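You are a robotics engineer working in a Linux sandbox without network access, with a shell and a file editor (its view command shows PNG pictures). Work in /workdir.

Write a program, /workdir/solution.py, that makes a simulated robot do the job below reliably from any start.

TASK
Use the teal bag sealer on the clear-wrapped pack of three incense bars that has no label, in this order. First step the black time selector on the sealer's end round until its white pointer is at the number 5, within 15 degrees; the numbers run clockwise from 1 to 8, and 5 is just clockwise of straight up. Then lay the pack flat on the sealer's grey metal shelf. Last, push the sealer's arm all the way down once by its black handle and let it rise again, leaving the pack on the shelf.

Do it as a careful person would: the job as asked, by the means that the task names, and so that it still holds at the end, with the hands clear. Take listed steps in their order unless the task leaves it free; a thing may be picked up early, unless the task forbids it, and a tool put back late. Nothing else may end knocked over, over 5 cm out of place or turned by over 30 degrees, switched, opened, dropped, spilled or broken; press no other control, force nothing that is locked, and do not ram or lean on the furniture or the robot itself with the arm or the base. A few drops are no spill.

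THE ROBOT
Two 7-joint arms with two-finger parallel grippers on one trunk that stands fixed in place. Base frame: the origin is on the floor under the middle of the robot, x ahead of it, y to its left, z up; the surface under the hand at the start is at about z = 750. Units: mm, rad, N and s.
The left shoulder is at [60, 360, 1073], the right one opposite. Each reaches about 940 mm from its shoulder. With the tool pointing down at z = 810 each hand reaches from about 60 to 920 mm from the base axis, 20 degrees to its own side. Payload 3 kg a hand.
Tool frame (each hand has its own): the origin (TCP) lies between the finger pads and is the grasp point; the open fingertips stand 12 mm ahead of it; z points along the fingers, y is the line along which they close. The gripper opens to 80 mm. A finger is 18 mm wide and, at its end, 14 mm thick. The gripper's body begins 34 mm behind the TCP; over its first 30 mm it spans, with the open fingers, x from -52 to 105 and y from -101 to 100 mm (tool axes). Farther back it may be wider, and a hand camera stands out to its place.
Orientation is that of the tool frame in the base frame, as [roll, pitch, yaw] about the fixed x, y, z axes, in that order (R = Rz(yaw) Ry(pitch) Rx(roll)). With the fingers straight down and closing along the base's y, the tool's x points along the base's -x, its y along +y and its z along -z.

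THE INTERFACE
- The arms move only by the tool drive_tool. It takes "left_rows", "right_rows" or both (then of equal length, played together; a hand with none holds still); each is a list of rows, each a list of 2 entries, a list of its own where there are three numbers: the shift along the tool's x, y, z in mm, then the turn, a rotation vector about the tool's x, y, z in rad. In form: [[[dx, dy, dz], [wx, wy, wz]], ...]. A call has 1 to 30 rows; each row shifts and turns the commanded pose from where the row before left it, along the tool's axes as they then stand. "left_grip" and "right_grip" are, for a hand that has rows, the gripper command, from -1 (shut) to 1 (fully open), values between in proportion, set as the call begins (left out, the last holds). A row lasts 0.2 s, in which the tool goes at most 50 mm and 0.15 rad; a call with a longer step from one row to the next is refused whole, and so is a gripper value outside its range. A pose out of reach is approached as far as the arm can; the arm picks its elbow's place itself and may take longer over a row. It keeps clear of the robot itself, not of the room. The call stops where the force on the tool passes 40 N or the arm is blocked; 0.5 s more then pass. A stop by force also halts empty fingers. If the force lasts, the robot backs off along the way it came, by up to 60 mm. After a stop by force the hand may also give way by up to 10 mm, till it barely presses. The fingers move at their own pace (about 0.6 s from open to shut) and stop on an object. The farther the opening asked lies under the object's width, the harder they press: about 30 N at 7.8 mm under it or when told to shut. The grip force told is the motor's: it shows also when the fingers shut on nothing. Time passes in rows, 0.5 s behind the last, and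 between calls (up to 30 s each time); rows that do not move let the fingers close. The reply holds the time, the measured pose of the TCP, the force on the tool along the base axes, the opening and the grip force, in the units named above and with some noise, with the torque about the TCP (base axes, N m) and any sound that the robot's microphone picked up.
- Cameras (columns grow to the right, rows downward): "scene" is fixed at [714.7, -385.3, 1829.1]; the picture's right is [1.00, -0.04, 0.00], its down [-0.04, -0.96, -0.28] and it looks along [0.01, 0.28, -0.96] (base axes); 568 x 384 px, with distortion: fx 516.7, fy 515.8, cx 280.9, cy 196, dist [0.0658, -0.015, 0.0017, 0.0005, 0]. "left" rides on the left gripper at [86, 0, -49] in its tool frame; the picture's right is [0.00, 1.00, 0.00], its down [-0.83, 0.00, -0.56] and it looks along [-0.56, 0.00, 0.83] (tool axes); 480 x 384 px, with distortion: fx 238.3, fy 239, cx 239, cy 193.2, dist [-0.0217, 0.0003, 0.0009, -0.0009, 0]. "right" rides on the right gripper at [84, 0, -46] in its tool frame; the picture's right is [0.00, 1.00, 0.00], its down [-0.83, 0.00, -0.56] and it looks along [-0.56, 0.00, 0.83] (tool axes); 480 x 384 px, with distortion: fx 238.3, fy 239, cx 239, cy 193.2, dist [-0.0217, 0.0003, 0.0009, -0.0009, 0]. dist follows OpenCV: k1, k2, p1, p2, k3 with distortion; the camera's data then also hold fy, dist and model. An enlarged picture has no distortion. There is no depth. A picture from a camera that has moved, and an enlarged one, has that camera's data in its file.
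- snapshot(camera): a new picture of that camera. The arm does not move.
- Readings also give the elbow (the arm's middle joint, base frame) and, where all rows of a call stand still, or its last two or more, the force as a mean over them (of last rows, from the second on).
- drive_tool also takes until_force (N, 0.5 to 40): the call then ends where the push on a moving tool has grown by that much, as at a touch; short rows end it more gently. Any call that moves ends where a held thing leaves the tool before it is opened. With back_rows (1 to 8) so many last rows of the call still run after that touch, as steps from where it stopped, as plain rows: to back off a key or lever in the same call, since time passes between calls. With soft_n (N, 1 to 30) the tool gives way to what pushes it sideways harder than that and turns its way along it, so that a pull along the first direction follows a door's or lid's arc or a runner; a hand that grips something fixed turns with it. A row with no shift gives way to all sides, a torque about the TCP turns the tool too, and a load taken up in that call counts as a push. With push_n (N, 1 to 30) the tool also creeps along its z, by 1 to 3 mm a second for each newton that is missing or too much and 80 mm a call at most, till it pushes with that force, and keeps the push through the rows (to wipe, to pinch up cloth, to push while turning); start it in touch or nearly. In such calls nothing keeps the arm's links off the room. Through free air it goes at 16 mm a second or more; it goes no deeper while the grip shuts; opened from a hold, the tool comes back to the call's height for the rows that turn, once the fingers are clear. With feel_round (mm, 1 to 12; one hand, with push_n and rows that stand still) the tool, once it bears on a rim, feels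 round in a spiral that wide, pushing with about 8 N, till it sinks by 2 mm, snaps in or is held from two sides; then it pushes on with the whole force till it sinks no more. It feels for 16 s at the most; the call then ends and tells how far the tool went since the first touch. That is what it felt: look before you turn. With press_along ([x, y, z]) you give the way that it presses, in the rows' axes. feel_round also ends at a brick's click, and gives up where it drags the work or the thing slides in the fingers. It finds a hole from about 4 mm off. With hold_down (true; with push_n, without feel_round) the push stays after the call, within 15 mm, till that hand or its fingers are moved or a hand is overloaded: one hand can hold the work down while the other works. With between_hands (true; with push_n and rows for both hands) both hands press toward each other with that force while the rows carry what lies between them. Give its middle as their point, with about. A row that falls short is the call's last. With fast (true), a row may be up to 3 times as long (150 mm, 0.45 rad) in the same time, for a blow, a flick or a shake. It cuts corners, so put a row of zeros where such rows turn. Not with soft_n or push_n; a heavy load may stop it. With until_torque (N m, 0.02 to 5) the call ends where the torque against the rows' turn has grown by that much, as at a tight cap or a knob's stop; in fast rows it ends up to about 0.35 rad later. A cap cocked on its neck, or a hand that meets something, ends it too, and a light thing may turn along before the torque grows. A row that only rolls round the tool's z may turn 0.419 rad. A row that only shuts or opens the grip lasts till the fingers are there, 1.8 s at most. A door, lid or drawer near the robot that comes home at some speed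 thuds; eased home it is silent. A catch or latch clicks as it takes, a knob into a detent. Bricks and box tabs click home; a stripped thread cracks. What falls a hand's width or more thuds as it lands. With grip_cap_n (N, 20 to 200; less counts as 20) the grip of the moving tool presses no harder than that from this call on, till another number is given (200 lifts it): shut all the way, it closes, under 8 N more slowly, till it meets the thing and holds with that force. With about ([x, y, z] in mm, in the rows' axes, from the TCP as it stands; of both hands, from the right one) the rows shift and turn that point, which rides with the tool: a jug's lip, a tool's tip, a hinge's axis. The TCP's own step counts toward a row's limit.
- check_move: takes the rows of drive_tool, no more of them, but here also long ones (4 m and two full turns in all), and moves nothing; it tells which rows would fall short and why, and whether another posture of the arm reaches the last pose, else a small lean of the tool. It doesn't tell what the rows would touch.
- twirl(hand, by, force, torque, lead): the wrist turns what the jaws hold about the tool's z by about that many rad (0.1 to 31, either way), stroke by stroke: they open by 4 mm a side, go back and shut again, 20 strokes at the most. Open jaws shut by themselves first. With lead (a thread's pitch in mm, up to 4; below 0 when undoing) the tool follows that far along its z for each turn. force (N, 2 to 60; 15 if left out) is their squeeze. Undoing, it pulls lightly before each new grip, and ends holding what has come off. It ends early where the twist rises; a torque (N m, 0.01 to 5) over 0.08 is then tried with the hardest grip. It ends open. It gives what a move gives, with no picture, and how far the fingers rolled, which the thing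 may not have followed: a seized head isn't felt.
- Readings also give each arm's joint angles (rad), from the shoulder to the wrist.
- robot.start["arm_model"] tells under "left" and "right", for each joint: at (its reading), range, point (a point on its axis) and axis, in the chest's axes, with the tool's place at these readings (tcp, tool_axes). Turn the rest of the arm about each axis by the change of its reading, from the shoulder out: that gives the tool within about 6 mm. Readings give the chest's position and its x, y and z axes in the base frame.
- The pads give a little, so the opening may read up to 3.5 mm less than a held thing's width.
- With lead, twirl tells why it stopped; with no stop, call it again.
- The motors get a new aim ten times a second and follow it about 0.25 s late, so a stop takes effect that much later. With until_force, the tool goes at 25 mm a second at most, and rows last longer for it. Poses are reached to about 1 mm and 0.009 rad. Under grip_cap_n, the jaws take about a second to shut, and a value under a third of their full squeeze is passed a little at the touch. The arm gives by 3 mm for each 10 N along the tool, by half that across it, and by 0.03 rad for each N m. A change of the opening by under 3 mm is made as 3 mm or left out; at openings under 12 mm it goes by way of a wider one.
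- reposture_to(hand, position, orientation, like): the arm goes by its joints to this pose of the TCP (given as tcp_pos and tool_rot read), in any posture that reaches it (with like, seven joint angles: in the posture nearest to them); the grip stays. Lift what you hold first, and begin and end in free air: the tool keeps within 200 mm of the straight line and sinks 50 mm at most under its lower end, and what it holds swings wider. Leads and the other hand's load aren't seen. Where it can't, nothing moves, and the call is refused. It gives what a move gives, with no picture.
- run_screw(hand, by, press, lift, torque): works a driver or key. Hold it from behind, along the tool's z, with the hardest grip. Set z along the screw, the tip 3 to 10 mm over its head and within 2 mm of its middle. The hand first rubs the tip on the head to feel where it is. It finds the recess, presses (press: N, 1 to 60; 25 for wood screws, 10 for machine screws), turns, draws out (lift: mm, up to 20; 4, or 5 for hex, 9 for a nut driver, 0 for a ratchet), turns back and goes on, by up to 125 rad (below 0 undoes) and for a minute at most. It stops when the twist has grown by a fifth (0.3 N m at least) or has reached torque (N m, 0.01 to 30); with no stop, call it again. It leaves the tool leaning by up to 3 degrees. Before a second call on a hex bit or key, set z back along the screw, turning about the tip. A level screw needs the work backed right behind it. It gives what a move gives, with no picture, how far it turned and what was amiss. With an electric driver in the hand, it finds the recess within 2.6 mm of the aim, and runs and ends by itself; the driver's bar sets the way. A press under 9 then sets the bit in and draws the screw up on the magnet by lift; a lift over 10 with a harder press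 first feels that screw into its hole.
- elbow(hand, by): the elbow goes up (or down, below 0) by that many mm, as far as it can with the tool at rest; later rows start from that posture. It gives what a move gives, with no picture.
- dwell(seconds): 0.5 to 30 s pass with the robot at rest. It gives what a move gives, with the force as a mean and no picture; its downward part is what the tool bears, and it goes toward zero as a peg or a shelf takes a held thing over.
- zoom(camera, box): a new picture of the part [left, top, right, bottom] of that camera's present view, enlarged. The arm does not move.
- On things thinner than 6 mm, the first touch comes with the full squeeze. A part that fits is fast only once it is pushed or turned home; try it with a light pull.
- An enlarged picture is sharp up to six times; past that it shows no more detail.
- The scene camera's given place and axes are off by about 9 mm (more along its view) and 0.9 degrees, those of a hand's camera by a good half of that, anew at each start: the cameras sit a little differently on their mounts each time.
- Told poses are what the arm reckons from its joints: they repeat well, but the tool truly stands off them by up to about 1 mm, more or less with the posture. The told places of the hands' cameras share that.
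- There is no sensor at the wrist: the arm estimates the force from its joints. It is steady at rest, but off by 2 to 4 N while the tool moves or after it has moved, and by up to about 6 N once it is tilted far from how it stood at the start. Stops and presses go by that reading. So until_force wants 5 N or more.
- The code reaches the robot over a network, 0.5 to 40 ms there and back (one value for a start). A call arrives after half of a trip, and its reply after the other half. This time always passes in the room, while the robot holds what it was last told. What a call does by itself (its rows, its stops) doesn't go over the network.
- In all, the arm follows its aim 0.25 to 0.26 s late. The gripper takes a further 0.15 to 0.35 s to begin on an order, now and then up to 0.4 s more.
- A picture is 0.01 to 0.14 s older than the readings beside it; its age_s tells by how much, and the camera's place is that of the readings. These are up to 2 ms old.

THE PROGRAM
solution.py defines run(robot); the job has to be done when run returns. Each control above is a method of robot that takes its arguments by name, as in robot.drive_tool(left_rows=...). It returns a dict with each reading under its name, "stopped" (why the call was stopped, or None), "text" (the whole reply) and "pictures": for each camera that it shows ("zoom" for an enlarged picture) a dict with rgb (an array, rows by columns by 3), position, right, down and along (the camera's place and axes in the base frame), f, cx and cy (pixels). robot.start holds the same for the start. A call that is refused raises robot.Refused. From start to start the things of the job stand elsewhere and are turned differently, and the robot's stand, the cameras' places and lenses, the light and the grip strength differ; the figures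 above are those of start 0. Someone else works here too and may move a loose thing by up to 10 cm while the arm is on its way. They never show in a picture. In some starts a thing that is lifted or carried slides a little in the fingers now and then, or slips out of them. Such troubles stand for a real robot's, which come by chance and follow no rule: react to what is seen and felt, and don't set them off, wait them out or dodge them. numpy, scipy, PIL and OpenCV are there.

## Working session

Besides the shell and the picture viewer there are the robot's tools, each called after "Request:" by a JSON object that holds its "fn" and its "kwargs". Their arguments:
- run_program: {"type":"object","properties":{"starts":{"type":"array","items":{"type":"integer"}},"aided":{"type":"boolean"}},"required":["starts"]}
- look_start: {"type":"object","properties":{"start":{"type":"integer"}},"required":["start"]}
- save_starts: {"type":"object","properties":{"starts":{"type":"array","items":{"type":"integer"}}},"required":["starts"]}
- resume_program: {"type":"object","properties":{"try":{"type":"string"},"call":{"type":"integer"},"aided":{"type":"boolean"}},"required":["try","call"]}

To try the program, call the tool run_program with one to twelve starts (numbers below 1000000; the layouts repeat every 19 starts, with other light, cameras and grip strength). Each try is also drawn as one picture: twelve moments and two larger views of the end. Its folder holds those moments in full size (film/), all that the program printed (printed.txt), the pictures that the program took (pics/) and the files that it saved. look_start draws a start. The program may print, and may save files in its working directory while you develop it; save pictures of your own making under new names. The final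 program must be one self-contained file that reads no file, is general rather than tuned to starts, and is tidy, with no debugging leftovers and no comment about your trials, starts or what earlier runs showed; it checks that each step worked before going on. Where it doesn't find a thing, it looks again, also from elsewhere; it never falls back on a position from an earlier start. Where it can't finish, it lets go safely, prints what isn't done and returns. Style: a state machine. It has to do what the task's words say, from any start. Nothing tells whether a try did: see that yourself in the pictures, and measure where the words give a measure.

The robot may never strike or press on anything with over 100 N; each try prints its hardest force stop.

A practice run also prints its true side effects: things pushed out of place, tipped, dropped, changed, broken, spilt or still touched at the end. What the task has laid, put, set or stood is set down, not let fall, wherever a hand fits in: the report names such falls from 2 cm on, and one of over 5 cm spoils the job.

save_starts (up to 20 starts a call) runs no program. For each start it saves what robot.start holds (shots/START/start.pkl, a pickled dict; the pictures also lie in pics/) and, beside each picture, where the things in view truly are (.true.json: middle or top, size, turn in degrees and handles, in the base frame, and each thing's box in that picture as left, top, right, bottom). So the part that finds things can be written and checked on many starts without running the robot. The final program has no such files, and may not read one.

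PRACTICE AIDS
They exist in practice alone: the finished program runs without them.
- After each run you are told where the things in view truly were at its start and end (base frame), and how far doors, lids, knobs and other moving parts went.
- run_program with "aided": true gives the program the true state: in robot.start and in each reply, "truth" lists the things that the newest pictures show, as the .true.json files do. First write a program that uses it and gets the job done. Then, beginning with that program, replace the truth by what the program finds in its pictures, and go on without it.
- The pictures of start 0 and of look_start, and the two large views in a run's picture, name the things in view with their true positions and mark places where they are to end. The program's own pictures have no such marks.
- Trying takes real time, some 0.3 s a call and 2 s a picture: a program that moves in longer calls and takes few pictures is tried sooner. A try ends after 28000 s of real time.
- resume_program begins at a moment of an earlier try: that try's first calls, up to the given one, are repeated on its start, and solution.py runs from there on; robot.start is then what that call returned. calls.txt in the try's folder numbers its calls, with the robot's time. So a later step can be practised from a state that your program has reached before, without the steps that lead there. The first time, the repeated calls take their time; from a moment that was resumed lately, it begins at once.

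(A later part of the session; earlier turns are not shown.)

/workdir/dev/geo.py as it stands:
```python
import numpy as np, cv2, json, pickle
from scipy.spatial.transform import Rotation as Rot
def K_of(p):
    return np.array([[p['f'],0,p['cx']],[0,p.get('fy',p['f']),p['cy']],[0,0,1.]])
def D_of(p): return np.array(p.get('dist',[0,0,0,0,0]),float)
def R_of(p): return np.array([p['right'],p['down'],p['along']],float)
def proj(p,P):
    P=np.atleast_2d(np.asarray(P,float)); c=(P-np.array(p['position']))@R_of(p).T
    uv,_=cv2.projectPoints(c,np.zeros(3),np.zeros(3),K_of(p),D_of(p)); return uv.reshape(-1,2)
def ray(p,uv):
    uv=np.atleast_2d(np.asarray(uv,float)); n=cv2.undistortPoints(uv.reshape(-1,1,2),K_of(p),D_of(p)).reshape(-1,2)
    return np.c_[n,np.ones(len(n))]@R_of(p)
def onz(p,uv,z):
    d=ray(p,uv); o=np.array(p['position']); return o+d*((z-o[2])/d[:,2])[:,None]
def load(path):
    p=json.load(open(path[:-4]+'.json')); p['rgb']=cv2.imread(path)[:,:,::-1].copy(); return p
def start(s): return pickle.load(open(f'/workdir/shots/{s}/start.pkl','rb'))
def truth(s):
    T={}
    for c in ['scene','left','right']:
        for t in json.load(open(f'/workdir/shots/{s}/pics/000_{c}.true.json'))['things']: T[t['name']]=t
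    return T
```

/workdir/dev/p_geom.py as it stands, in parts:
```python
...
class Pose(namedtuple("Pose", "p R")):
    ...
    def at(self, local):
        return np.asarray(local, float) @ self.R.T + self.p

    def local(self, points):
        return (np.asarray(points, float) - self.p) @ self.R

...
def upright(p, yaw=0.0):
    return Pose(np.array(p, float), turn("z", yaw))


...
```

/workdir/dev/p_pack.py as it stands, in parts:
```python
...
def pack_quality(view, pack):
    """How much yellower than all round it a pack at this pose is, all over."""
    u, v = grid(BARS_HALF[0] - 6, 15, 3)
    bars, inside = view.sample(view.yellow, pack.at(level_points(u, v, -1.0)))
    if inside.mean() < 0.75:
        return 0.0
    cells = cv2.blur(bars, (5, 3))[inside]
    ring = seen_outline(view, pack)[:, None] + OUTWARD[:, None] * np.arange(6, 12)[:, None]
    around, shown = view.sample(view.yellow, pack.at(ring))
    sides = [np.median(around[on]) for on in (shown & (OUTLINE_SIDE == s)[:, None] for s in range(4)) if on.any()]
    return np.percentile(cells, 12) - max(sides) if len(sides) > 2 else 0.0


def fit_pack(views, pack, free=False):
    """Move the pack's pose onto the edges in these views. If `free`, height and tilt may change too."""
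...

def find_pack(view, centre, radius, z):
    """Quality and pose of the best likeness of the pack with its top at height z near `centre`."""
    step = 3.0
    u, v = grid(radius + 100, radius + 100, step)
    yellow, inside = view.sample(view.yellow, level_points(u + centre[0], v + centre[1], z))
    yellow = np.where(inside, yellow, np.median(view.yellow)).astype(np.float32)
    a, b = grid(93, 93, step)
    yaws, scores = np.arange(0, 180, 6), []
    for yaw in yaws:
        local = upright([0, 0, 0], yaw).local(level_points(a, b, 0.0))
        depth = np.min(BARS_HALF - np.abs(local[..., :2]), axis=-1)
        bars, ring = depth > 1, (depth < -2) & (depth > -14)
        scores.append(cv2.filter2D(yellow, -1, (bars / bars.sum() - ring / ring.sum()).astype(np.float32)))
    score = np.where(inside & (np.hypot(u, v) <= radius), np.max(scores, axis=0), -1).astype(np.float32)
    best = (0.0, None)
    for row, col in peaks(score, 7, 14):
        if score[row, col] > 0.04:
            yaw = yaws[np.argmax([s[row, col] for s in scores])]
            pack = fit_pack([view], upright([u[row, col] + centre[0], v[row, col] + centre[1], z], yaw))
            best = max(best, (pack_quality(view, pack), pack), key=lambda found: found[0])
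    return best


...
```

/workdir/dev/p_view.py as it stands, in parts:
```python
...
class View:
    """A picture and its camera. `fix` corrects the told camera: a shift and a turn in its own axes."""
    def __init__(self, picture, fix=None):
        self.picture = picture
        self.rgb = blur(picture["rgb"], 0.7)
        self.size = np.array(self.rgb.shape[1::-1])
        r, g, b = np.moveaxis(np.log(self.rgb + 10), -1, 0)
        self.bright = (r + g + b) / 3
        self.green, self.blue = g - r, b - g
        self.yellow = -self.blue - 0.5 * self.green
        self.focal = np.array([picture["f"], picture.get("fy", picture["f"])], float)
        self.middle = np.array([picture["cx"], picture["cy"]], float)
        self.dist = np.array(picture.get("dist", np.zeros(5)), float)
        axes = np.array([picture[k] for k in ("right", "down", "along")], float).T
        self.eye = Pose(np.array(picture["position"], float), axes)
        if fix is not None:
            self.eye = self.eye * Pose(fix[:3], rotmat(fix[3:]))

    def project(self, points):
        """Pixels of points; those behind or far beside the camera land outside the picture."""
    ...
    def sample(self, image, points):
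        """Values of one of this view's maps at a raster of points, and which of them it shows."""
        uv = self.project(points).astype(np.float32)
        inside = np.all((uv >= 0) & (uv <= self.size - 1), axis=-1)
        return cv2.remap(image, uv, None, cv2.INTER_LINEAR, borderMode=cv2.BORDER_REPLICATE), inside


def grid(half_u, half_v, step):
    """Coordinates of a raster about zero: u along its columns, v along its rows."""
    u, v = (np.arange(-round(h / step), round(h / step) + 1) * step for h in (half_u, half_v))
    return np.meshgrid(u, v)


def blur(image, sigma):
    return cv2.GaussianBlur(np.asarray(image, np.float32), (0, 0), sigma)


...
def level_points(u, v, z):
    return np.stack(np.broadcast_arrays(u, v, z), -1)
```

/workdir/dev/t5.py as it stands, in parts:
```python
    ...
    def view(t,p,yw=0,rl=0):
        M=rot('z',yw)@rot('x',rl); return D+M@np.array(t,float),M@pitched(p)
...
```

View /workdir/dev/m.png

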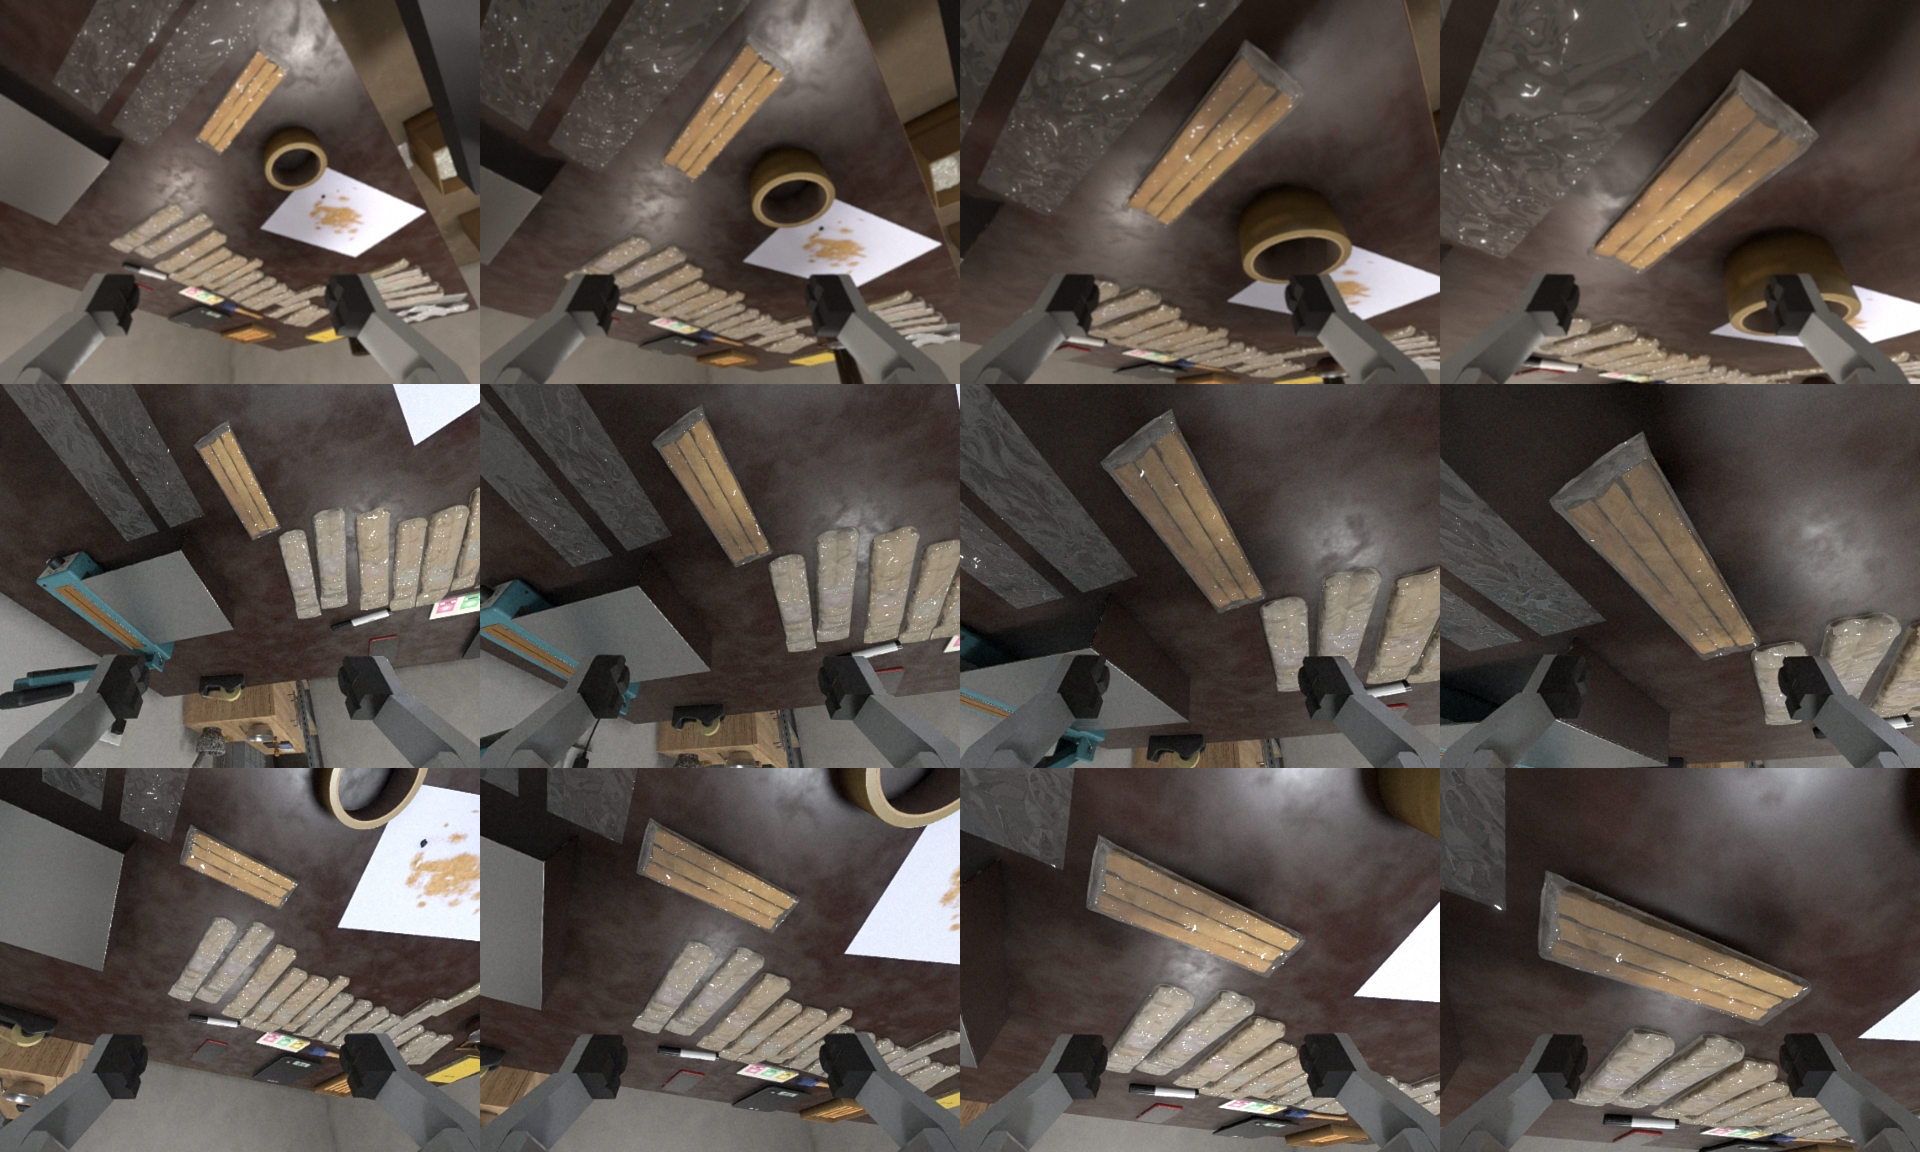

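```bash
cd /workdir/dev; cat > t9.py <<'E'
import pickle,time,sys
from geo import start,truth
exec(''.join(open(f'/workdir/dev/p_{n}.py').read() for n in ('head','geom','model','view','sealer','pack')))
ims=[]
for s,c in ((16,'right'),(17,'right'),(0,'left'),(14,'scene')):
    st=start(s);T=truth(s);d=T['sealer time dial'];S=upright(d['pivot'],np.degrees(np.arctan2(d['axis'][1],d['axis'][0])))
    v=View(st['pictures'][c]);q,p=find_pack(v,S.at([0,300,0]),450,762)
    im=cv2.resize(st['pictures'][c]['rgb'],None,fx=2,fy=2)[:,:960].copy()
    uv=v.project(p.at([[75,22,0],[75,-22,0],[-75,-22,0],[-75,22,0]]))*2
    cv2.polylines(im,[uv.astype(np.int32)],True,(0,255,0),1);print(q,S.local(p.p));ims.append(im)
cv2.imwrite('m.png',np.vstack([np.hstack(ims[:2]),np.hstack(ims[2:])])[...,::-1])
E
python3 t9.py
```

```text
0.26657048 [134.03703415  -6.62931774 -20.99998468]
0.20356268 [128.22964671   2.01549629 -21.00004282]
0.0051325858 [-134.39998557  658.87996931  -21.00000547]
0.27173042 [-21.86752298 345.94754444 -21.00000418]
```

View /workdir/dev/m.png

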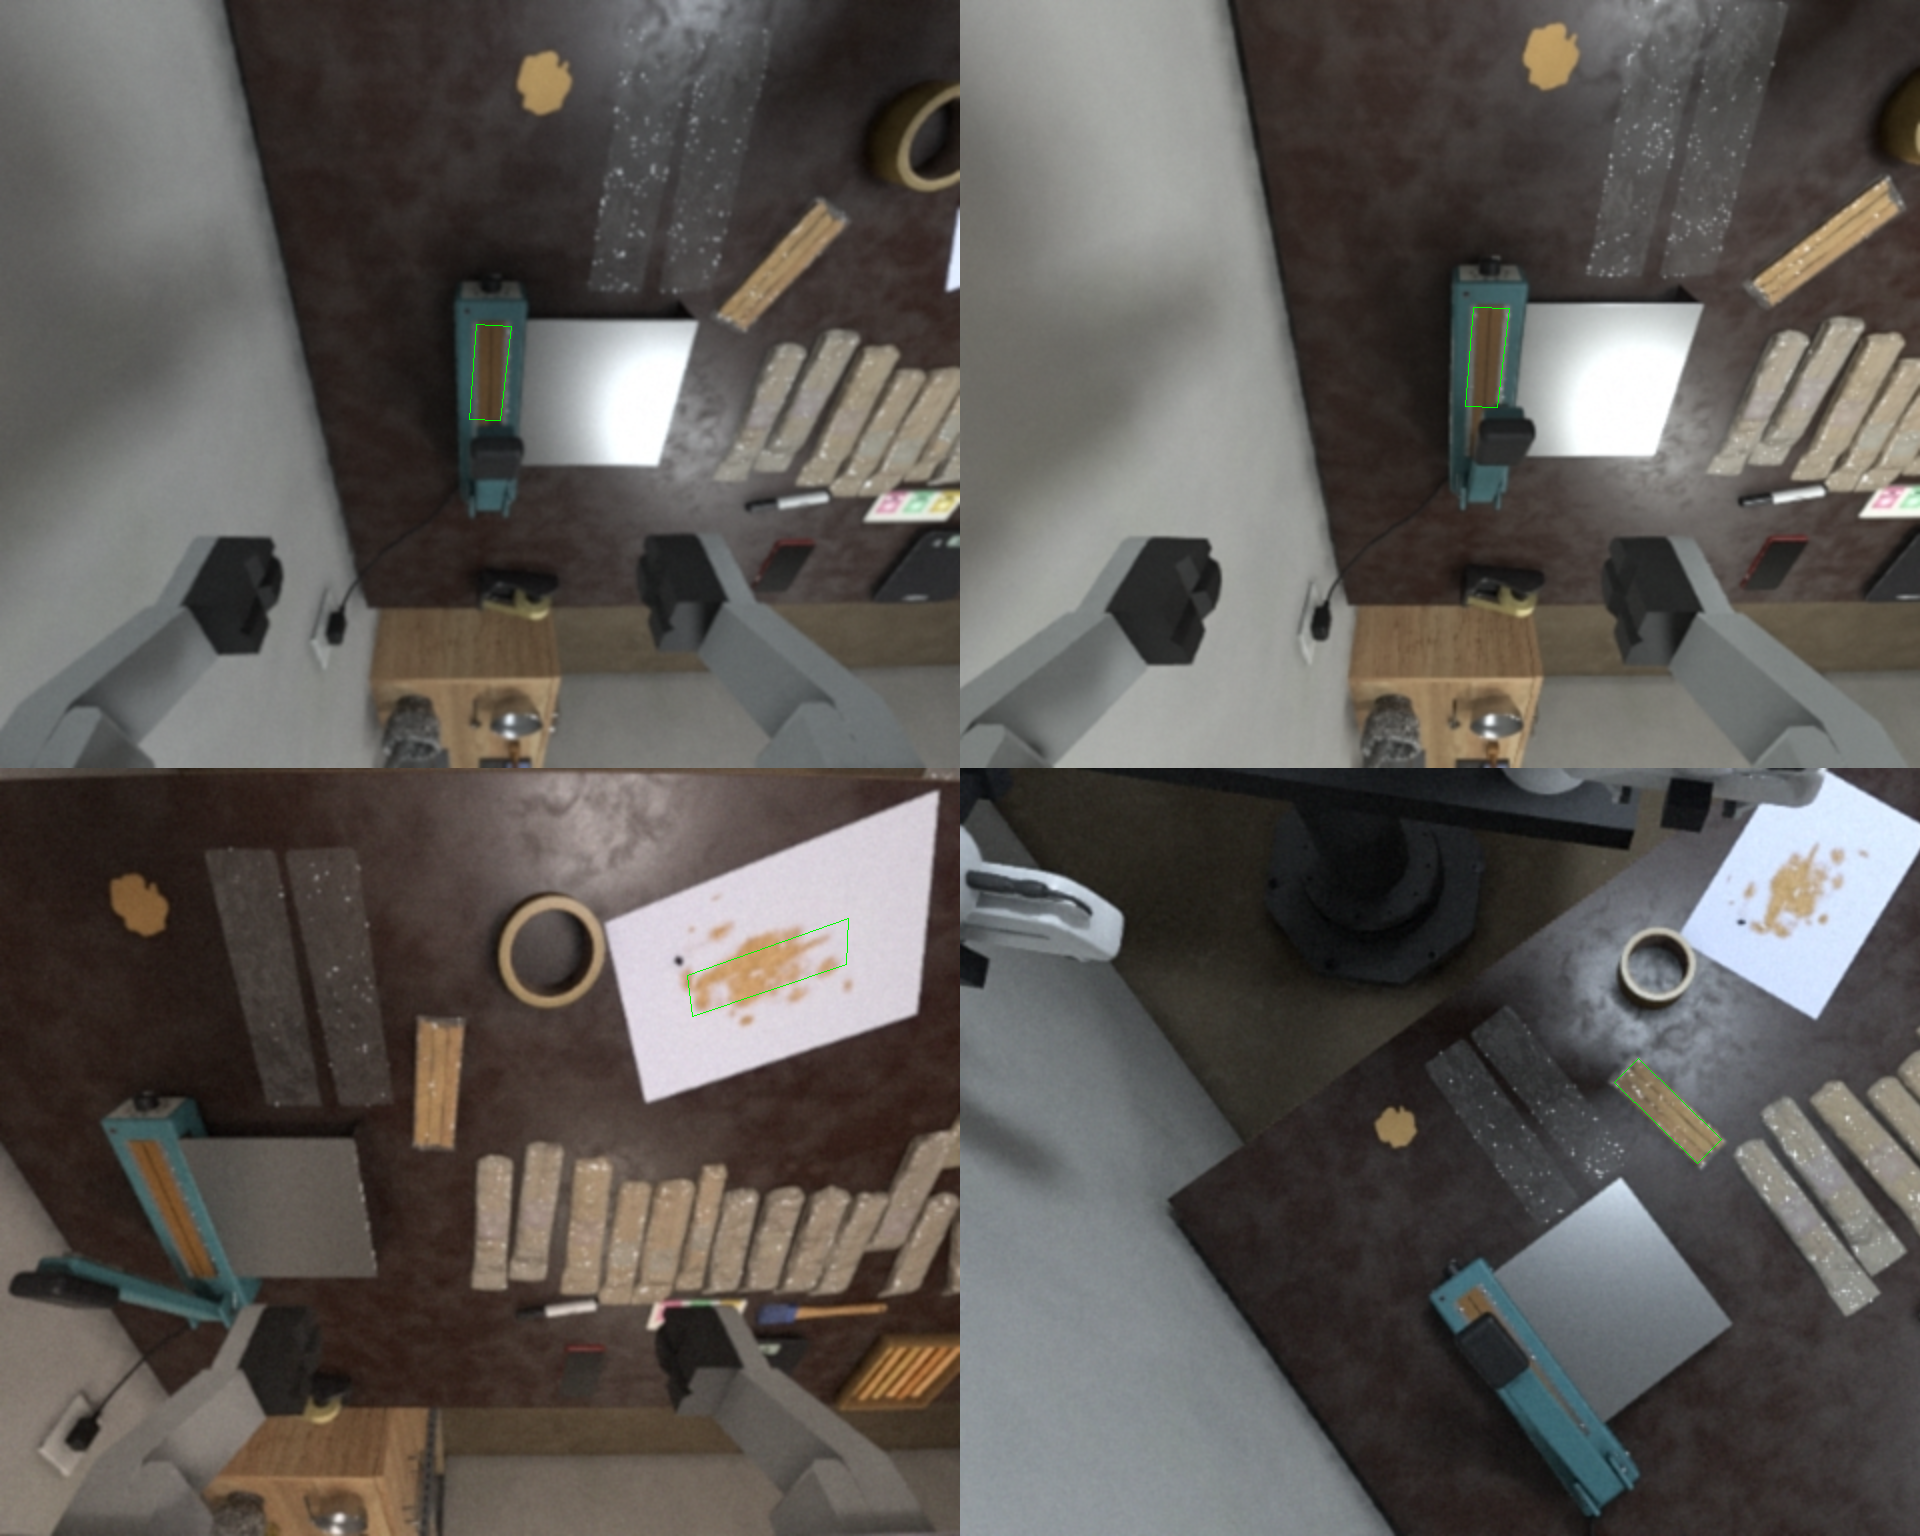

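```bash
cd /workdir/dev; cat > t10.py <<'E'
import pickle,time,sys
from geo import start,truth
exec(''.join(open(f'/workdir/dev/p_{n}.py').read() for n in ('head','geom','model','view','sealer','pack')))
np.set_printoptions(precision=2,suppress=True,linewidth=200)
s,c=0,'left'
st=start(s);T=truth(s);pk=T['unlabelled incense pack']
v=View(st['pictures'][c]);P=upright(np.array(pk['centre'])+[0,0,6],pk['yaw']+90)
f=fit_pack([v],P);print(f.p-P.p,f.yaw-P.yaw,pack_quality(v,f))
u,w=grid(100,40,6);y,_=v.sample(v.yellow,f.at(level_points(u,w,0.)));print(y[:,::2])
print(find_pack(v,P.p,150,762))
lin=(v.rgb[...,0]+v.rgb[...,1])/2-v.rgb[...,2]
l40=np.log(v.rgb+50);l40=(l40[...,0]+l40[...,1])/2-l40[...,2]
cv2.imwrite('m.png',cv2.resize(np.hstack([v.yellow*300,lin*2.5,l40*400]).clip(0,255),None,fx=1.4,fy=1.4))
E
python3 t10.py
```

```text
[ 4.04  0.2  -0.  ] -0.6814383628621954 0.15059435
[[0.29 0.26 0.25 0.27 0.24 0.26 0.26 0.26 0.26 0.28 0.24 0.22 0.2  0.21 0.23 0.2  0.19 0.2 ]
 [0.27 0.26 0.26 0.26 0.25 0.24 0.28 0.3  0.28 0.27 0.22 0.18 0.18 0.19 0.21 0.23 0.17 0.19]
 [0.24 0.21 0.21 0.26 0.29 0.27 0.34 0.33 0.32 0.26 0.25 0.21 0.22 0.23 0.24 0.24 0.17 0.19]
 [0.25 0.22 0.21 0.35 0.34 0.25 0.34 0.35 0.35 0.32 0.35 0.3  0.33 0.32 0.3  0.21 0.19 0.22]
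 [0.23 0.23 0.22 0.44 0.44 0.39 0.44 0.44 0.46 0.45 0.46 0.44 0.43 0.43 0.43 0.23 0.16 0.21]
 [0.22 0.21 0.23 0.44 0.43 0.45 0.45 0.46 0.46 0.47 0.47 0.46 0.45 0.44 0.44 0.24 0.15 0.18]
 [0.23 0.24 0.2  0.4  0.43 0.46 0.45 0.46 0.45 0.45 0.46 0.45 0.46 0.44 0.43 0.22 0.21 0.19]
 [0.25 0.28 0.21 0.41 0.46 0.47 0.47 0.47 0.39 0.37 0.45 0.44 0.44 0.45 0.43 0.22 0.21 0.2 ]
 [0.25 0.26 0.2  0.44 0.44 0.5  0.49 0.48 0.46 0.32 0.46 0.43 0.42 0.47 0.45 0.16 0.19 0.21]
 [0.27 0.22 0.19 0.45 0.49 0.48 0.48 0.47 0.47 0.46 0.47 0.44 0.43 0.45 0.45 0.28 0.22 0.2 ]
 [0.28 0.22 0.2  0.37 0.41 0.4  0.4  0.4  0.41 0.41 0.41 0.4  0.4  0.38 0.39 0.24 0.2  0.2 ]
 [0.28 0.26 0.19 0.28 0.37 0.3  0.32 0.37 0.31 0.37 0.34 0.31 0.33 0.28 0.29 0.2  0.21 0.21]
 [0.26 0.23 0.23 0.23 0.35 0.32 0.3  0.36 0.26 0.24 0.26 0.26 0.26 0.27 0.26 0.25 0.21 0.21]
 [0.26 0.23 0.24 0.26 0.32 0.3  0.35 0.35 0.24 0.26 0.28 0.27 0.25 0.28 0.25 0.25 0.2  0.21]
 [0.26 0.22 0.23 0.28 0.28 0.29 0.31 0.28 0.25 0.25 0.27 0.29 0.26 0.29 0.24 0.21 0.26 0.26]]
(np.float32(0.15039206), Pose(p=array([747.02,  15.12, 762.  ]), R=array([[-0.99, -0.12,  0.  ],
       [ 0.12, -0.99, -0.  ],
       [ 0.  , -0.  ,  1.  ]])))[ WARN:0@0.674] global loadsave.cpp:1063 imwrite_ Unsupported depth image for selected encoder is fallbacked to CV_8U.
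```

View /workdir/dev/m.png

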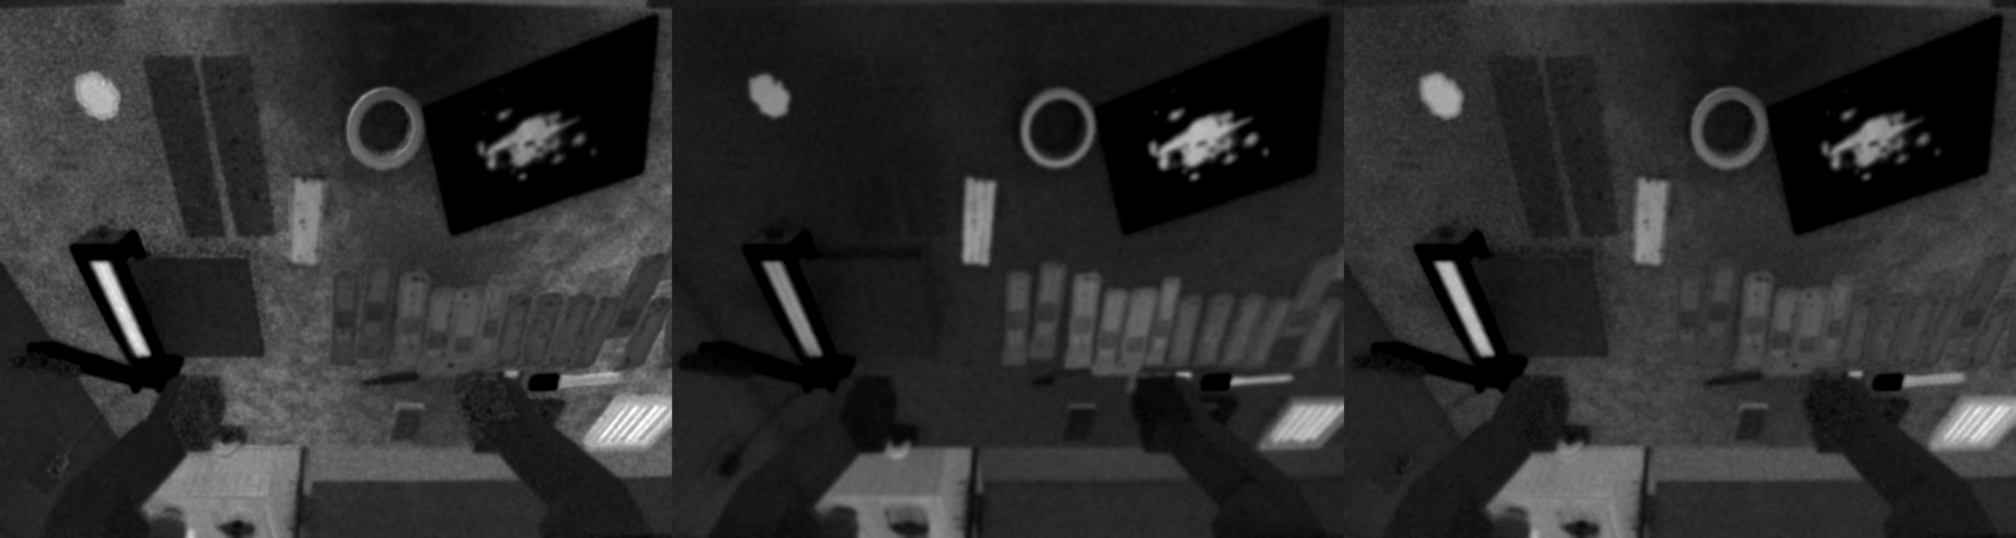

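```bash
cd /workdir/dev; cat t5.py; cat x3.py | tail -40; grep -n "push\|down\|up" ../runs/005_start0/printed.txt | cut -c1-330 | tail -30
```

```text
from kin import *
import sys
st=start(0);k=Kin(st,'right')
def natural(P,R):
    d=P[:2]-[60,-360];q=np.array([np.arctan2(d[1],d[0]),0.2,0,1.9,0,1.0,0])
    return k.follow(q,P,R,10)
def sim(D,seq):
    def view(t,p,yw=0,rl=0):
        M=rot('z',yw)@rot('x',rl); return D+M@np.array(t,float),M@pitched(p)
    q=natural(*view(*seq[0]));m=dict(el=1e9,wr=1e9,lim=9,err=0,wx=-1e9);wall=D[1]-245
    for s in seq[1:]:
        P,R=view(*s);p,r,_,_=k.fk(q);w=Rot.from_matrix(r.T@R).as_rotvec();n=int(max(np.linalg.norm(P-p)/15,np.linalg.norm(w)/0.05))+1
        for i in range(1,n+1):
            q=k.step(q,p+(P-p)*i/n,r@Rot.from_rotvec(w*i/n).as_matrix());pp,_,pts,_=k.fk(q)
            m['el']=min(m['el'],pts[3,1]-wall);m['wr']=min(m['wr'],pts[4,1]-wall);m['lim']=min(m['lim'],np.min(np.minimum(q-k.lo,k.hi-q)));m['wx']=max(m['wx'],pts[4,0]-D[0])
        m['err']=max(m['err'],np.linalg.norm(pp-P))
    return {a:round(float(b),2) for a,b in m.items()},q
def strokes(P,a,b):
    s=[([-42,0,2],P,0,a)]
    for i in range(3): s+=[([-17.5,0,2],P,0,t) for t in np.linspace(a,b,5)]+([([-21.5,0,2],P,0,t) for t in np.linspace(b,a,5)] if i<2 else [])
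    return s+[([-60,0,40],P,0,0)]
opts={'yawfirst':[([-90,0,300],85),([-80,0,150],72),([-60,0,40],72,25,0),([-60,0,40],72,-25,0),([-60,0,40],72,0,12),([-60,0,40],72,0,-25)]+strokes(72,-25,14),
 'rollfirst':[([-90,0,300],85),([-80,0,150],72),([-60,0,40],72,0,-25),([-60,0,40],72,25,0),([-60,0,40],72,0,14),([-60,0,40],72,-25,-10)]+strokes(72,-25,14),
 'straight':[([-90,0,300],85),([-80,0,150],72),([-60,0,40],72,0,0),([-60,0,40],72,20,14),([-60,0,40],72,-20,-25)]+strokes(72,-25,14)}
for name,seq in opts.items():
    print(name)
    for x,y in [(550,-310),(550,-360),(600,-310),(600,-360),(650,-310),(650,-360),(700,-360),(750,-310),(750,-360)]:
        print(x,y,*sim(np.array([x,y,783.]),seq))
def run(robot):
    x=X(robot);T=x.truth
    D=np.array(T['sealer time dial']['pivot']); ax=np.array(T['sealer time dial']['axis']); yaw=np.degrees(np.arctan2(ax[1],ax[0]))
    S=rot('z',yaw)
    h='right' if D[1]<0 else 'left'
    if h=='right': x.move('left',[450,400,1200],pitched(90),tag='park')
    P=70
    def view(t,p,yw=0,rl=0):
        M=S@rot('z',yw)@rot('x',rl); return D+M@np.array(t,float),M@pitched(p)
    x.move(h,*view([-90,0,300],85),tag='A')
    zoom_at(x,h,D+S@[110,60,40],300,'A')
    x.move(h,*view([-80,0,150],70),tag='B')
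    zoom_at(x,h,D+S@[50,0,20],160,'B')
    for k,(yw,rl) in enumerate([(25,0),(-25,0),(0,12),(0,-27)]):
        x.move(h,*view([-60,0,40],P,yw,rl),tag=f'C{k}',rad=0.1)
        zoom_at(x,h,D,160,f'C{k}')
    def dial(th,back=0): return view([-17.5-back,0,2],P,0,th)
    x.move(h,*dial(-27,25),grip=0,mm=20)
    x.move(h,*dial(-27),mm=10)
    for k in range(3):
        x.grip(h,-1)
        x.path(h,[dial(a) for a in np.linspace(-27,11.6,14)[1:]],tag='turn')
        x.grip(h,0)
        zoom_at(x,h,D,240,f'D{k}'); print(x.truth['sealer time dial']['now'],x.truth['sealer time dial']['pivot'])
        if k<2: x.path(h,[dial(a,4) for a in np.linspace(11.6,-27,11)]+[dial(-27)],tag='back')
    x.move(h,*view([-60,0,40],P),tag='E',rad=0.1)
    zoom_at(x,h,D,160,'E')
    x.move(h,*view([-90,0,260],85),tag='F',grip=1)
    pk=T['unlabelled incense pack']; c=np.array(pk['centre']); print('pack',c,pk['yaw'])
    far=np.array([1000,0,760.])
    for rows in (x.rows(x.cmd[h],c+[0,0,60],pitched(80),1e4,9), x.rows(x.cmd[h],far,pitched(90),1e4,9), x.rows(x.cmd[h],c+[0,0,60],pitched(80,-150),1e4,9)):
        r=robot.check_move(**{h+'_rows':rows}); print({k:v for k,v in r.items() if k!='truth'})
    for dz,back in ((300,60),(200,30),(120,20),(70,20)):
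        sh=np.array([60,360 if h=='left' else -360]); d=c[:2]-sh; a=np.degrees(np.arctan2(d[1],d[0]))
        R=pitched(80,a)
        x.move(h,c+[0,0,dz]-rot('z',a)@[back,0,0],R,tag=f'P{dz}')
        x.snap(h,f'P{dz}'); pk=x.truth['unlabelled incense pack']; print('pack',pk['centre'],pk['yaw'],'tape',x.truth.get('packing tape roll',{}).get('centre'))
    pickle.dump(x.pics,open('pics.pkl','wb'))
```

```bash
cd /workdir/dev; python3 - <<'E'
import re
s=open('p_view.py').read()
s=s.replace("""        self.yellow = -self.blue - 0.5 * self.green
""","""        self.yellow = np.log(self.rgb + 45) @ np.float32([0.5, 0.5, -1])
""")
open('p_view.py','w').write(s)
s=open('p_pack.py').read()
s=s.replace('''    u, v = grid(BARS_HALF[0] - 6, 15, 3)
    bars, inside = view.sample(view.yellow, pack.at(level_points(u, v, -1.0)))
    if inside.mean() < 0.75:
        return 0.0
    cells = cv2.blur(bars, (5, 3))[inside]
''','''    u, v = np.meshgrid(np.linspace(-70, 70, 57), (-14.0, 0.0, 14.0))
    bars, inside = view.sample(view.yellow, pack.at(level_points(u, v, -1.0)))
    if inside.mean() < 0.75:
        return 0.0
    cells = cv2.medianBlur(bars, 3)[inside]
''').replace("np.percentile(cells, 12)","np.percentile(cells, 8)")
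s=s.replace('''def find_pack(view, centre, radius, z):''','''def find_pack(view, sealer, centre, radius, z):''')
s=s.replace('''    yellow, inside = view.sample(view.yellow, level_points(u + centre[0], v + centre[1], z))
    yellow = np.where(inside, yellow, np.median(view.yellow)).astype(np.float32)
''','''    points = level_points(u + centre[0], v + centre[1], z)
    yellow, inside = view.sample(view.yellow, points)
    yellow = np.maximum(np.where(inside, yellow, -1), np.median(view.yellow)).astype(np.float32)
    eye, rays = sealer.local(view.eye.p), (points - view.eye.p) @ sealer.R
    on_strip = box_distance(eye + rays * (DECK - eye[2]) / rays[..., 2:], BODY) < 12
''').replace("np.where(inside & (np.hypot","np.where(inside & ~on_strip & (np.hypot").replace("score[row, col] > 0.04","score[row, col] > 0.03")
open('p_pack.py','w').write(s)
s=open('p_geom.py').read()
s+='''def box_distance(points, box):
    """Signed distance of points from a box given by its three ranges."""
    out = np.abs(points - np.mean(box, axis=1)) - np.ptp(box, axis=1) / 2
    return np.linalg.norm(np.maximum(out, 0), axis=-1) + np.minimum(out.max(-1), 0)


'''
open('p_geom.py','w').write(s)
for f in ('t6.py','t7.py'):
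    s=open(f).read().replace('find_pack(v,','find_pack(v,S,');open(f,'w').write(s)
E
python3 t7.py | grep " P"; nproc; for r in "0 1 2 3 4" "5 6 7 8 9" "10 11 12 13 14" "15 16 17 18"; do OMP_NUM_THREADS=1 python3 t6.py $r & done; wait
```

```text
  P300 0.24 [ 1.52 -0.74  7.  ] 0.1 0.15 roll [ 1. -1.]
  P200 0.25 [ 1.32 -1.02  7.  ] 0.1 0.16 roll [ 3. -1.]
  P120 0.17 [ 1.1  -0.85  7.  ] 0.1 0.16 roll [ 3. -3.]
  P70 0.14 [ 1.01 -1.6   7.  ] 0.3 0.18 roll None
  P300 0.15 [-0.43  0.72  5.83] -0.2 0.15 roll None
  P200 0.13 [-0.24  0.84  5.83] -0.1 0.15 roll None
  P120 0.12 [-0.52  0.77  5.83] 0.1 0.14 roll None
  P70 0.11 [-1.14  0.73  5.83] 0.1 0.16 roll None
  P300 0.23 [-2.06 -0.88  7.42] 0.3 0.17 roll None
  P200 0.17 [-2.38 -0.13  7.42] 0.4 0.16 roll None
  P120 0.13 [-2.82 -0.55  7.42] 0.0 0.16 roll None
  P70 0.11 [-3.39 -0.59  7.42] -0.3 0.23 roll None
2
15 1.9s sealer [-2.8 -8.3] 0.6 | s 0.27 17 -0 roll 17 | r 0.17 3 -1 roll - | l 0.18 8 -1 roll 9
16 1.7s sealer [ 4.4 -7.2] 1.4 | s 0.25 8 1 roll - | r 0.16 12 1 roll 12 | l 0.23 5 -0 roll -
17 1.2s sealer [ 2.1 -4.6] 0.2 | s 0.28 4 0 roll - | r 0.17 3 1 roll - | l 0.23 7 0 roll -
18 1.4s sealer [ 6.6 -6.9] 0.4 | s 0.21 16 -1 roll 23 | r 0.17 3 -0 roll - | l 0.19 11 -1 roll 11
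5 1.8s sealer [-0.6  5.6] -2.0 | s 0.21 40 -0 roll 38 | r 0.00 None roll - | l 0.00 None roll -
6 1.4s sealer [  5.7 -13.3] 0.5 | s 0.27 15 2 roll 18 | r 0.14 8 0 roll 3 | l 0.16 8 1 roll 4
7 2.0s sealer [-4.8  0.3] -0.1 | s 0.23 5 0 roll 5 | r 0.18 11 1 roll - | l 0.16 7 -1 roll 5
8 2.5s sealer [-7.4 -1.6] -0.4 | s 0.24 14 -1 roll 13 | r 0.19 5 -0 roll - | l 0.23 1 1 roll -
9 0.9s sealer [-0.2 -6.8] 0.9 | s 0.16 18 -0 roll 19 | r 0.14 7 -1 roll - | l 0.00 None roll -
0 1.7s sealer [-1.6 -3.6] 0.8 | s 0.24 29 -0 roll 28 | r 0.15 11 0 roll 12 | l 0.18 5 -0 roll 9
1 2.1s sealer [-6.1 -2.3] -0.5 | s 0.23 28 -0 roll 25 | r 0.21 11 0 roll - | l 0.17 6 -0 roll 7
2 1.9s sealer [1.1 7. ] -1.1 | s 0.23 12 0 roll - | r 0.15 15 -1 roll 17 | l 0.16 10 -0 roll 9
3 1.9s sealer [-4.8 -4.5] -1.0 | s 0.22 9 -1 roll - | r 0.19 9 0 roll - | l 0.23 5 -1 roll -
4 1.3s sealer [3.7 2.3] 0.5 | s 0.27 5 -1 roll 7 | r 0.19 10 0 roll 13 | l 0.21 6 -0 roll 3
10 1.8s sealer [-4.9 -7.1] 1.0 | s 0.23 28 0 roll - | r 0.00 385 23 roll - | l 0.22 8 0 roll -
11 1.6s sealer [-1.1  6.8] 1.2 | s 0.19 19 1 roll 19 | r 0.10 11 -0 roll 13 | l 0.13 12 1 roll 9
12 2.0s sealer [2.7 0.4] 1.1 | s 0.19 10 1 roll 10 | r 0.16 3 1 roll - | l 0.18 5 1 roll 5
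13 2.3s sealer [ 4.7 -5.8] 0.0 | s 0.24 13 1 roll 12 | r 0.19 4 1 roll 1 | l 0.19 7 -1 roll 9
14 1.1s sealer [-3.9  8.1] -0.4 | s 0.20 16 -1 roll 19 | r 0.00 None roll - | l 0.13 8 -1 roll 9
```

```bash
cd /workdir/dev; cat x2.py | tail -32; cut -c1-260 ../runs/005_start0/printed.txt | tail -22; cut -c1-300 ../runs/004_start0/printed.txt | tail -12
```

```text
        arc(th,-22)
        x.drive(h,[[[0,0,0],[0,0,0]]]*3,grip=-1); x.say(h,*dial(-22)); print(x.last['text'][-300:])
        zoom_at(x,h,D,240)
        for a,b in ((-22,-10),(-10,4),(4,17)):
            arc(a,b)
            print([l for l in x.last['text'].split('\n') if not l.startswith(('left','right','chest','time'))])
        zoom_at(x,h,D,240); print(tr(x,'sealer time dial'))
        x.drive(h,[[[0,0,0],[0,0,0]]]*3,grip=-0.1); x.say(h)
        th=17
    arc(th,0)
    x.move(h,*dial(0,60))
    zoom_at(x,h,D,160)
    x.move(h,D+S@[-60,0,280],S@pitched(85),grip=-1)
    piv=D+S@[297,0,46]
    def handle(a,off=0):
        c,s=np.cos(np.radians(a)),np.sin(np.radians(a))
        v=np.array([-252.3*c+(29+off)*s,0,252.3*s+(29+off)*c])
        return piv+S@v+[0,0,12],S@pitched(85)
    x.move(h,handle(30,40)[0],handle(30)[1])
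    x.snap(h)
    for off in (25,20,15,10,5):
        x.move(h,*handle(30,off))
        x.snap(h);print(tr(x,'sealer arm'))
    for a in (28,24,20,15,10,6,3,2,1,0,-1,-2):
        x.move(h,*handle(a,5),mm=10)
        x.last=robot.dwell(seconds=0.5); x.say(h)
        x.snap(h);print(a,tr(x,'sealer arm'))
        print([l for l in x.last['text'].split('\n') if not l.startswith(('left','right','chest','time'))])
        if x.last[h+'_wrist_force'][2]>32: break
    for a in (10,20,30):
        x.move(h,*handle(a,5),mm=15)
    x.move(h,*handle(30,50))
2 {'name': 'sealer arm', 'centre': [885.0, -309.0, 843.0], 'handles': [[802.0, -309.0, 871.0]], 'moves': 'turns', 'axis': [0.0, -1.0, 0.0], 'pivot': [1052.0, -310.0, 829.0], 'now': 27.0, 'shut_open': [0.0, 30.0]}
['stops so far: 1, the hardest at 40 N']
t=64.4 right at [ 795.4 -310.2  879.2] err [ 0.07 -0.2  -0.2 ] [-0.006, 0.0, -0.001] F [3.3, -1.4, 7.2] T [0.1, 0.13, 0.18] w 0.0 23.3 elbow [335.8, -341.0, 1246.0] q [0.066, 0.756, 0.005, 1.471, -0.021, 0.829, 0.084] stop None []
t=65.4 right at [ 795.4 -310.2  879.2] err None None F [3.4, -1.5, 7.0] T [0.1, 0.13, 0.19] w 0.0 23.4 elbow [335.8, -341.0, 1246.0] q [0.066, 0.756, 0.005, 1.47, -0.021, 0.831, 0.082] stop None []
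1 {'name': 'sealer arm', 'centre': [885.0, -309.0, 840.0], 'handles': [[802.0, -309.0, 866.0]], 'moves': 'turns', 'axis': [0.0, -1.0, 0.0], 'pivot': [1052.0, -310.0, 829.0], 'now': 28.0, 'shut_open': [0.0, 30.0]}
['stops so far: 1, the hardest at 40 N']
t=66.1 right at [ 794.6 -310.3  875.8] err [-0.1 -0.3  0.8] [0.004, -0.004, 0.001] F [2.5, -0.8, 8.2] T [0.28, 0.18, 0.32] w 0.0 23.4 elbow [337.0, -342.8, 1245.8] q [0.059, 0.757, 0.01, 1.478, -0.014, 0.815, 0.075] stop None [('heard', 'thud')]
t=67.1 right at [ 794.6 -310.3  875.4] err None None F [2.9, -0.9, 8.2] T [0.23, 0.17, 0.28] w 0.0 23.4 elbow [337.0, -342.8, 1245.8] q [0.059, 0.757, 0.01, 1.478, -0.014, 0.817, 0.075] stop None []
0 {'name': 'sealer arm', 'centre': [885.0, -309.0, 837.0], 'handles': [[801.0, -309.0, 863.0]], 'moves': 'turns', 'axis': [0.0, -1.0, 0.0], 'pivot': [1052.0, -310.0, 829.0], 'now': 28.8, 'shut_open': [0.0, 30.0]}
['stops so far: 1, the hardest at 40 N']
t=67.8 right at [ 794.1 -310.2  871.3] err [-0.05 -0.2   0.71] [0.004, -0.002, -0.0] F [0.8, -1.1, 9.4] T [0.09, 0.18, 0.28] w 0.0 23.3 elbow [338.0, -342.9, 1244.0] q [0.059, 0.763, 0.01, 1.48, -0.014, 0.808, 0.075] stop None []
t=68.8 right at [ 794.1 -310.2  871.3] err None None F [1.1, -1.1, 9.2] T [0.09, 0.16, 0.28] w 0.0 23.5 elbow [338.0, -342.9, 1244.0] q [0.059, 0.763, 0.01, 1.48, -0.014, 0.808, 0.075] stop None []
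-1 {'name': 'sealer arm', 'centre': [885.0, -309.0, 835.0], 'handles': [[801.0, -309.0, 859.0]], 'moves': 'turns', 'axis': [0.0, -1.0, 0.0], 'pivot': [1052.0, -310.0, 829.0], 'now': 29.7, 'shut_open': [0.0, 30.0]}
['stops so far: 1, the hardest at 40 N']
t=69.5 right at [ 793.9 -310.1  869.8] err [ 0.23 -0.1   3.63] [-0.004, 0.003, 0.001] F [-0.5, -2.3, 15.6] T [0.29, 0.19, 0.23] w 0.0 23.4 elbow [338.0, -341.8, 1243.1] q [0.065, 0.77, 0.007, 1.473, -0.019, 0.817, 0.08] stop None []
t=70.5 right at [ 793.9 -310.1  869.8] err None None F [-0.5, -2.1, 15.5] T [0.29, 0.18, 0.22] w 0.0 23.4 elbow [338.0, -341.8, 1243.1] q [0.065, 0.77, 0.007, 1.473, -0.019, 0.817, 0.08] stop None []
-2 {'name': 'sealer arm', 'centre': [885.0, -309.0, 834.0], 'handles': [[800.0, -309.0, 857.0]], 'moves': 'turns', 'axis': [0.0, -1.0, 0.0], 'pivot': [1052.0, -310.0, 829.0], 'now': 30.0, 'shut_open': [0.0, 30.0]}
['stops so far: 1, the hardest at 40 N']
t=71.8 right at [ 802.7 -309.9  913.3] err [-1.74  0.1  -4.99] [-0.006, 0.0, -0.006] F [-1.8, -2.4, 3.6] T [-0.1, -0.01, 0.23] w 0.0 23.8 elbow [332.0, -341.9, 1253.0] q [0.066, 0.731, 0.005, 1.419, -0.019, 0.906, 0.086] stop None []
t=73.1 right at [ 821.7 -310.   958.2] err [ 0.16  0.   -1.04] [0.004, 0.003, 0.004] F [-0.6, -0.2, 4.1] T [-0.03, 0.08, 0.21] w 0.0 23.1 elbow [336.1, -343.0, 1247.1] q [0.058, 0.752, 0.012, 1.262, -0.01, 1.042, 0.066] stop None []
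t=74.4 right at [ 845.5 -310.3  996. ] err [-0.   -0.3  -0.59] [0.004, -0.005, -0.003] F [-0.7, -0.3, 2.7] T [0.04, 0.06, 0.22] w 0.0 23.4 elbow [349.1, -342.0, 1225.1] q [0.058, 0.831, 0.009, 1.031, -0.01, 1.187, 0.072] stop None []
t=76.2 right at [ 866.3 -310.5 1033.5] err [-1.7  -0.5  -2.07] [-0.004, -0.004, 0.007] F [0.2, -1.6, 0.0] T [-0.04, 0.2, 0.09] w 0.0 23.4 elbow [379.0, -339.0, 1140.0] q [0.134, 1.119, -0.272, 0.435, 0.241, 1.511, 0.014] stop None []
  File "solution.py", line 77, in run
    arc(th,-22)
    ~~~^^^^^^^^
  File "solution.py", line 69, in arc
    n=int(np.ceil(abs(b-a)/4)); rows=[];frm=x.pose(h)
                                            ~~~~~~^^^
  File "solution.py", line 8, in pose
    return np.array(s.last[h+'_tcp_pos'],float), Rot.from_euler('xyz',s.last[h+'_tool_rot']).as_matrix()
                    ~~~~~~^^^^^^^^^^^^^^
KeyError: 'right_tcp_pos'
```

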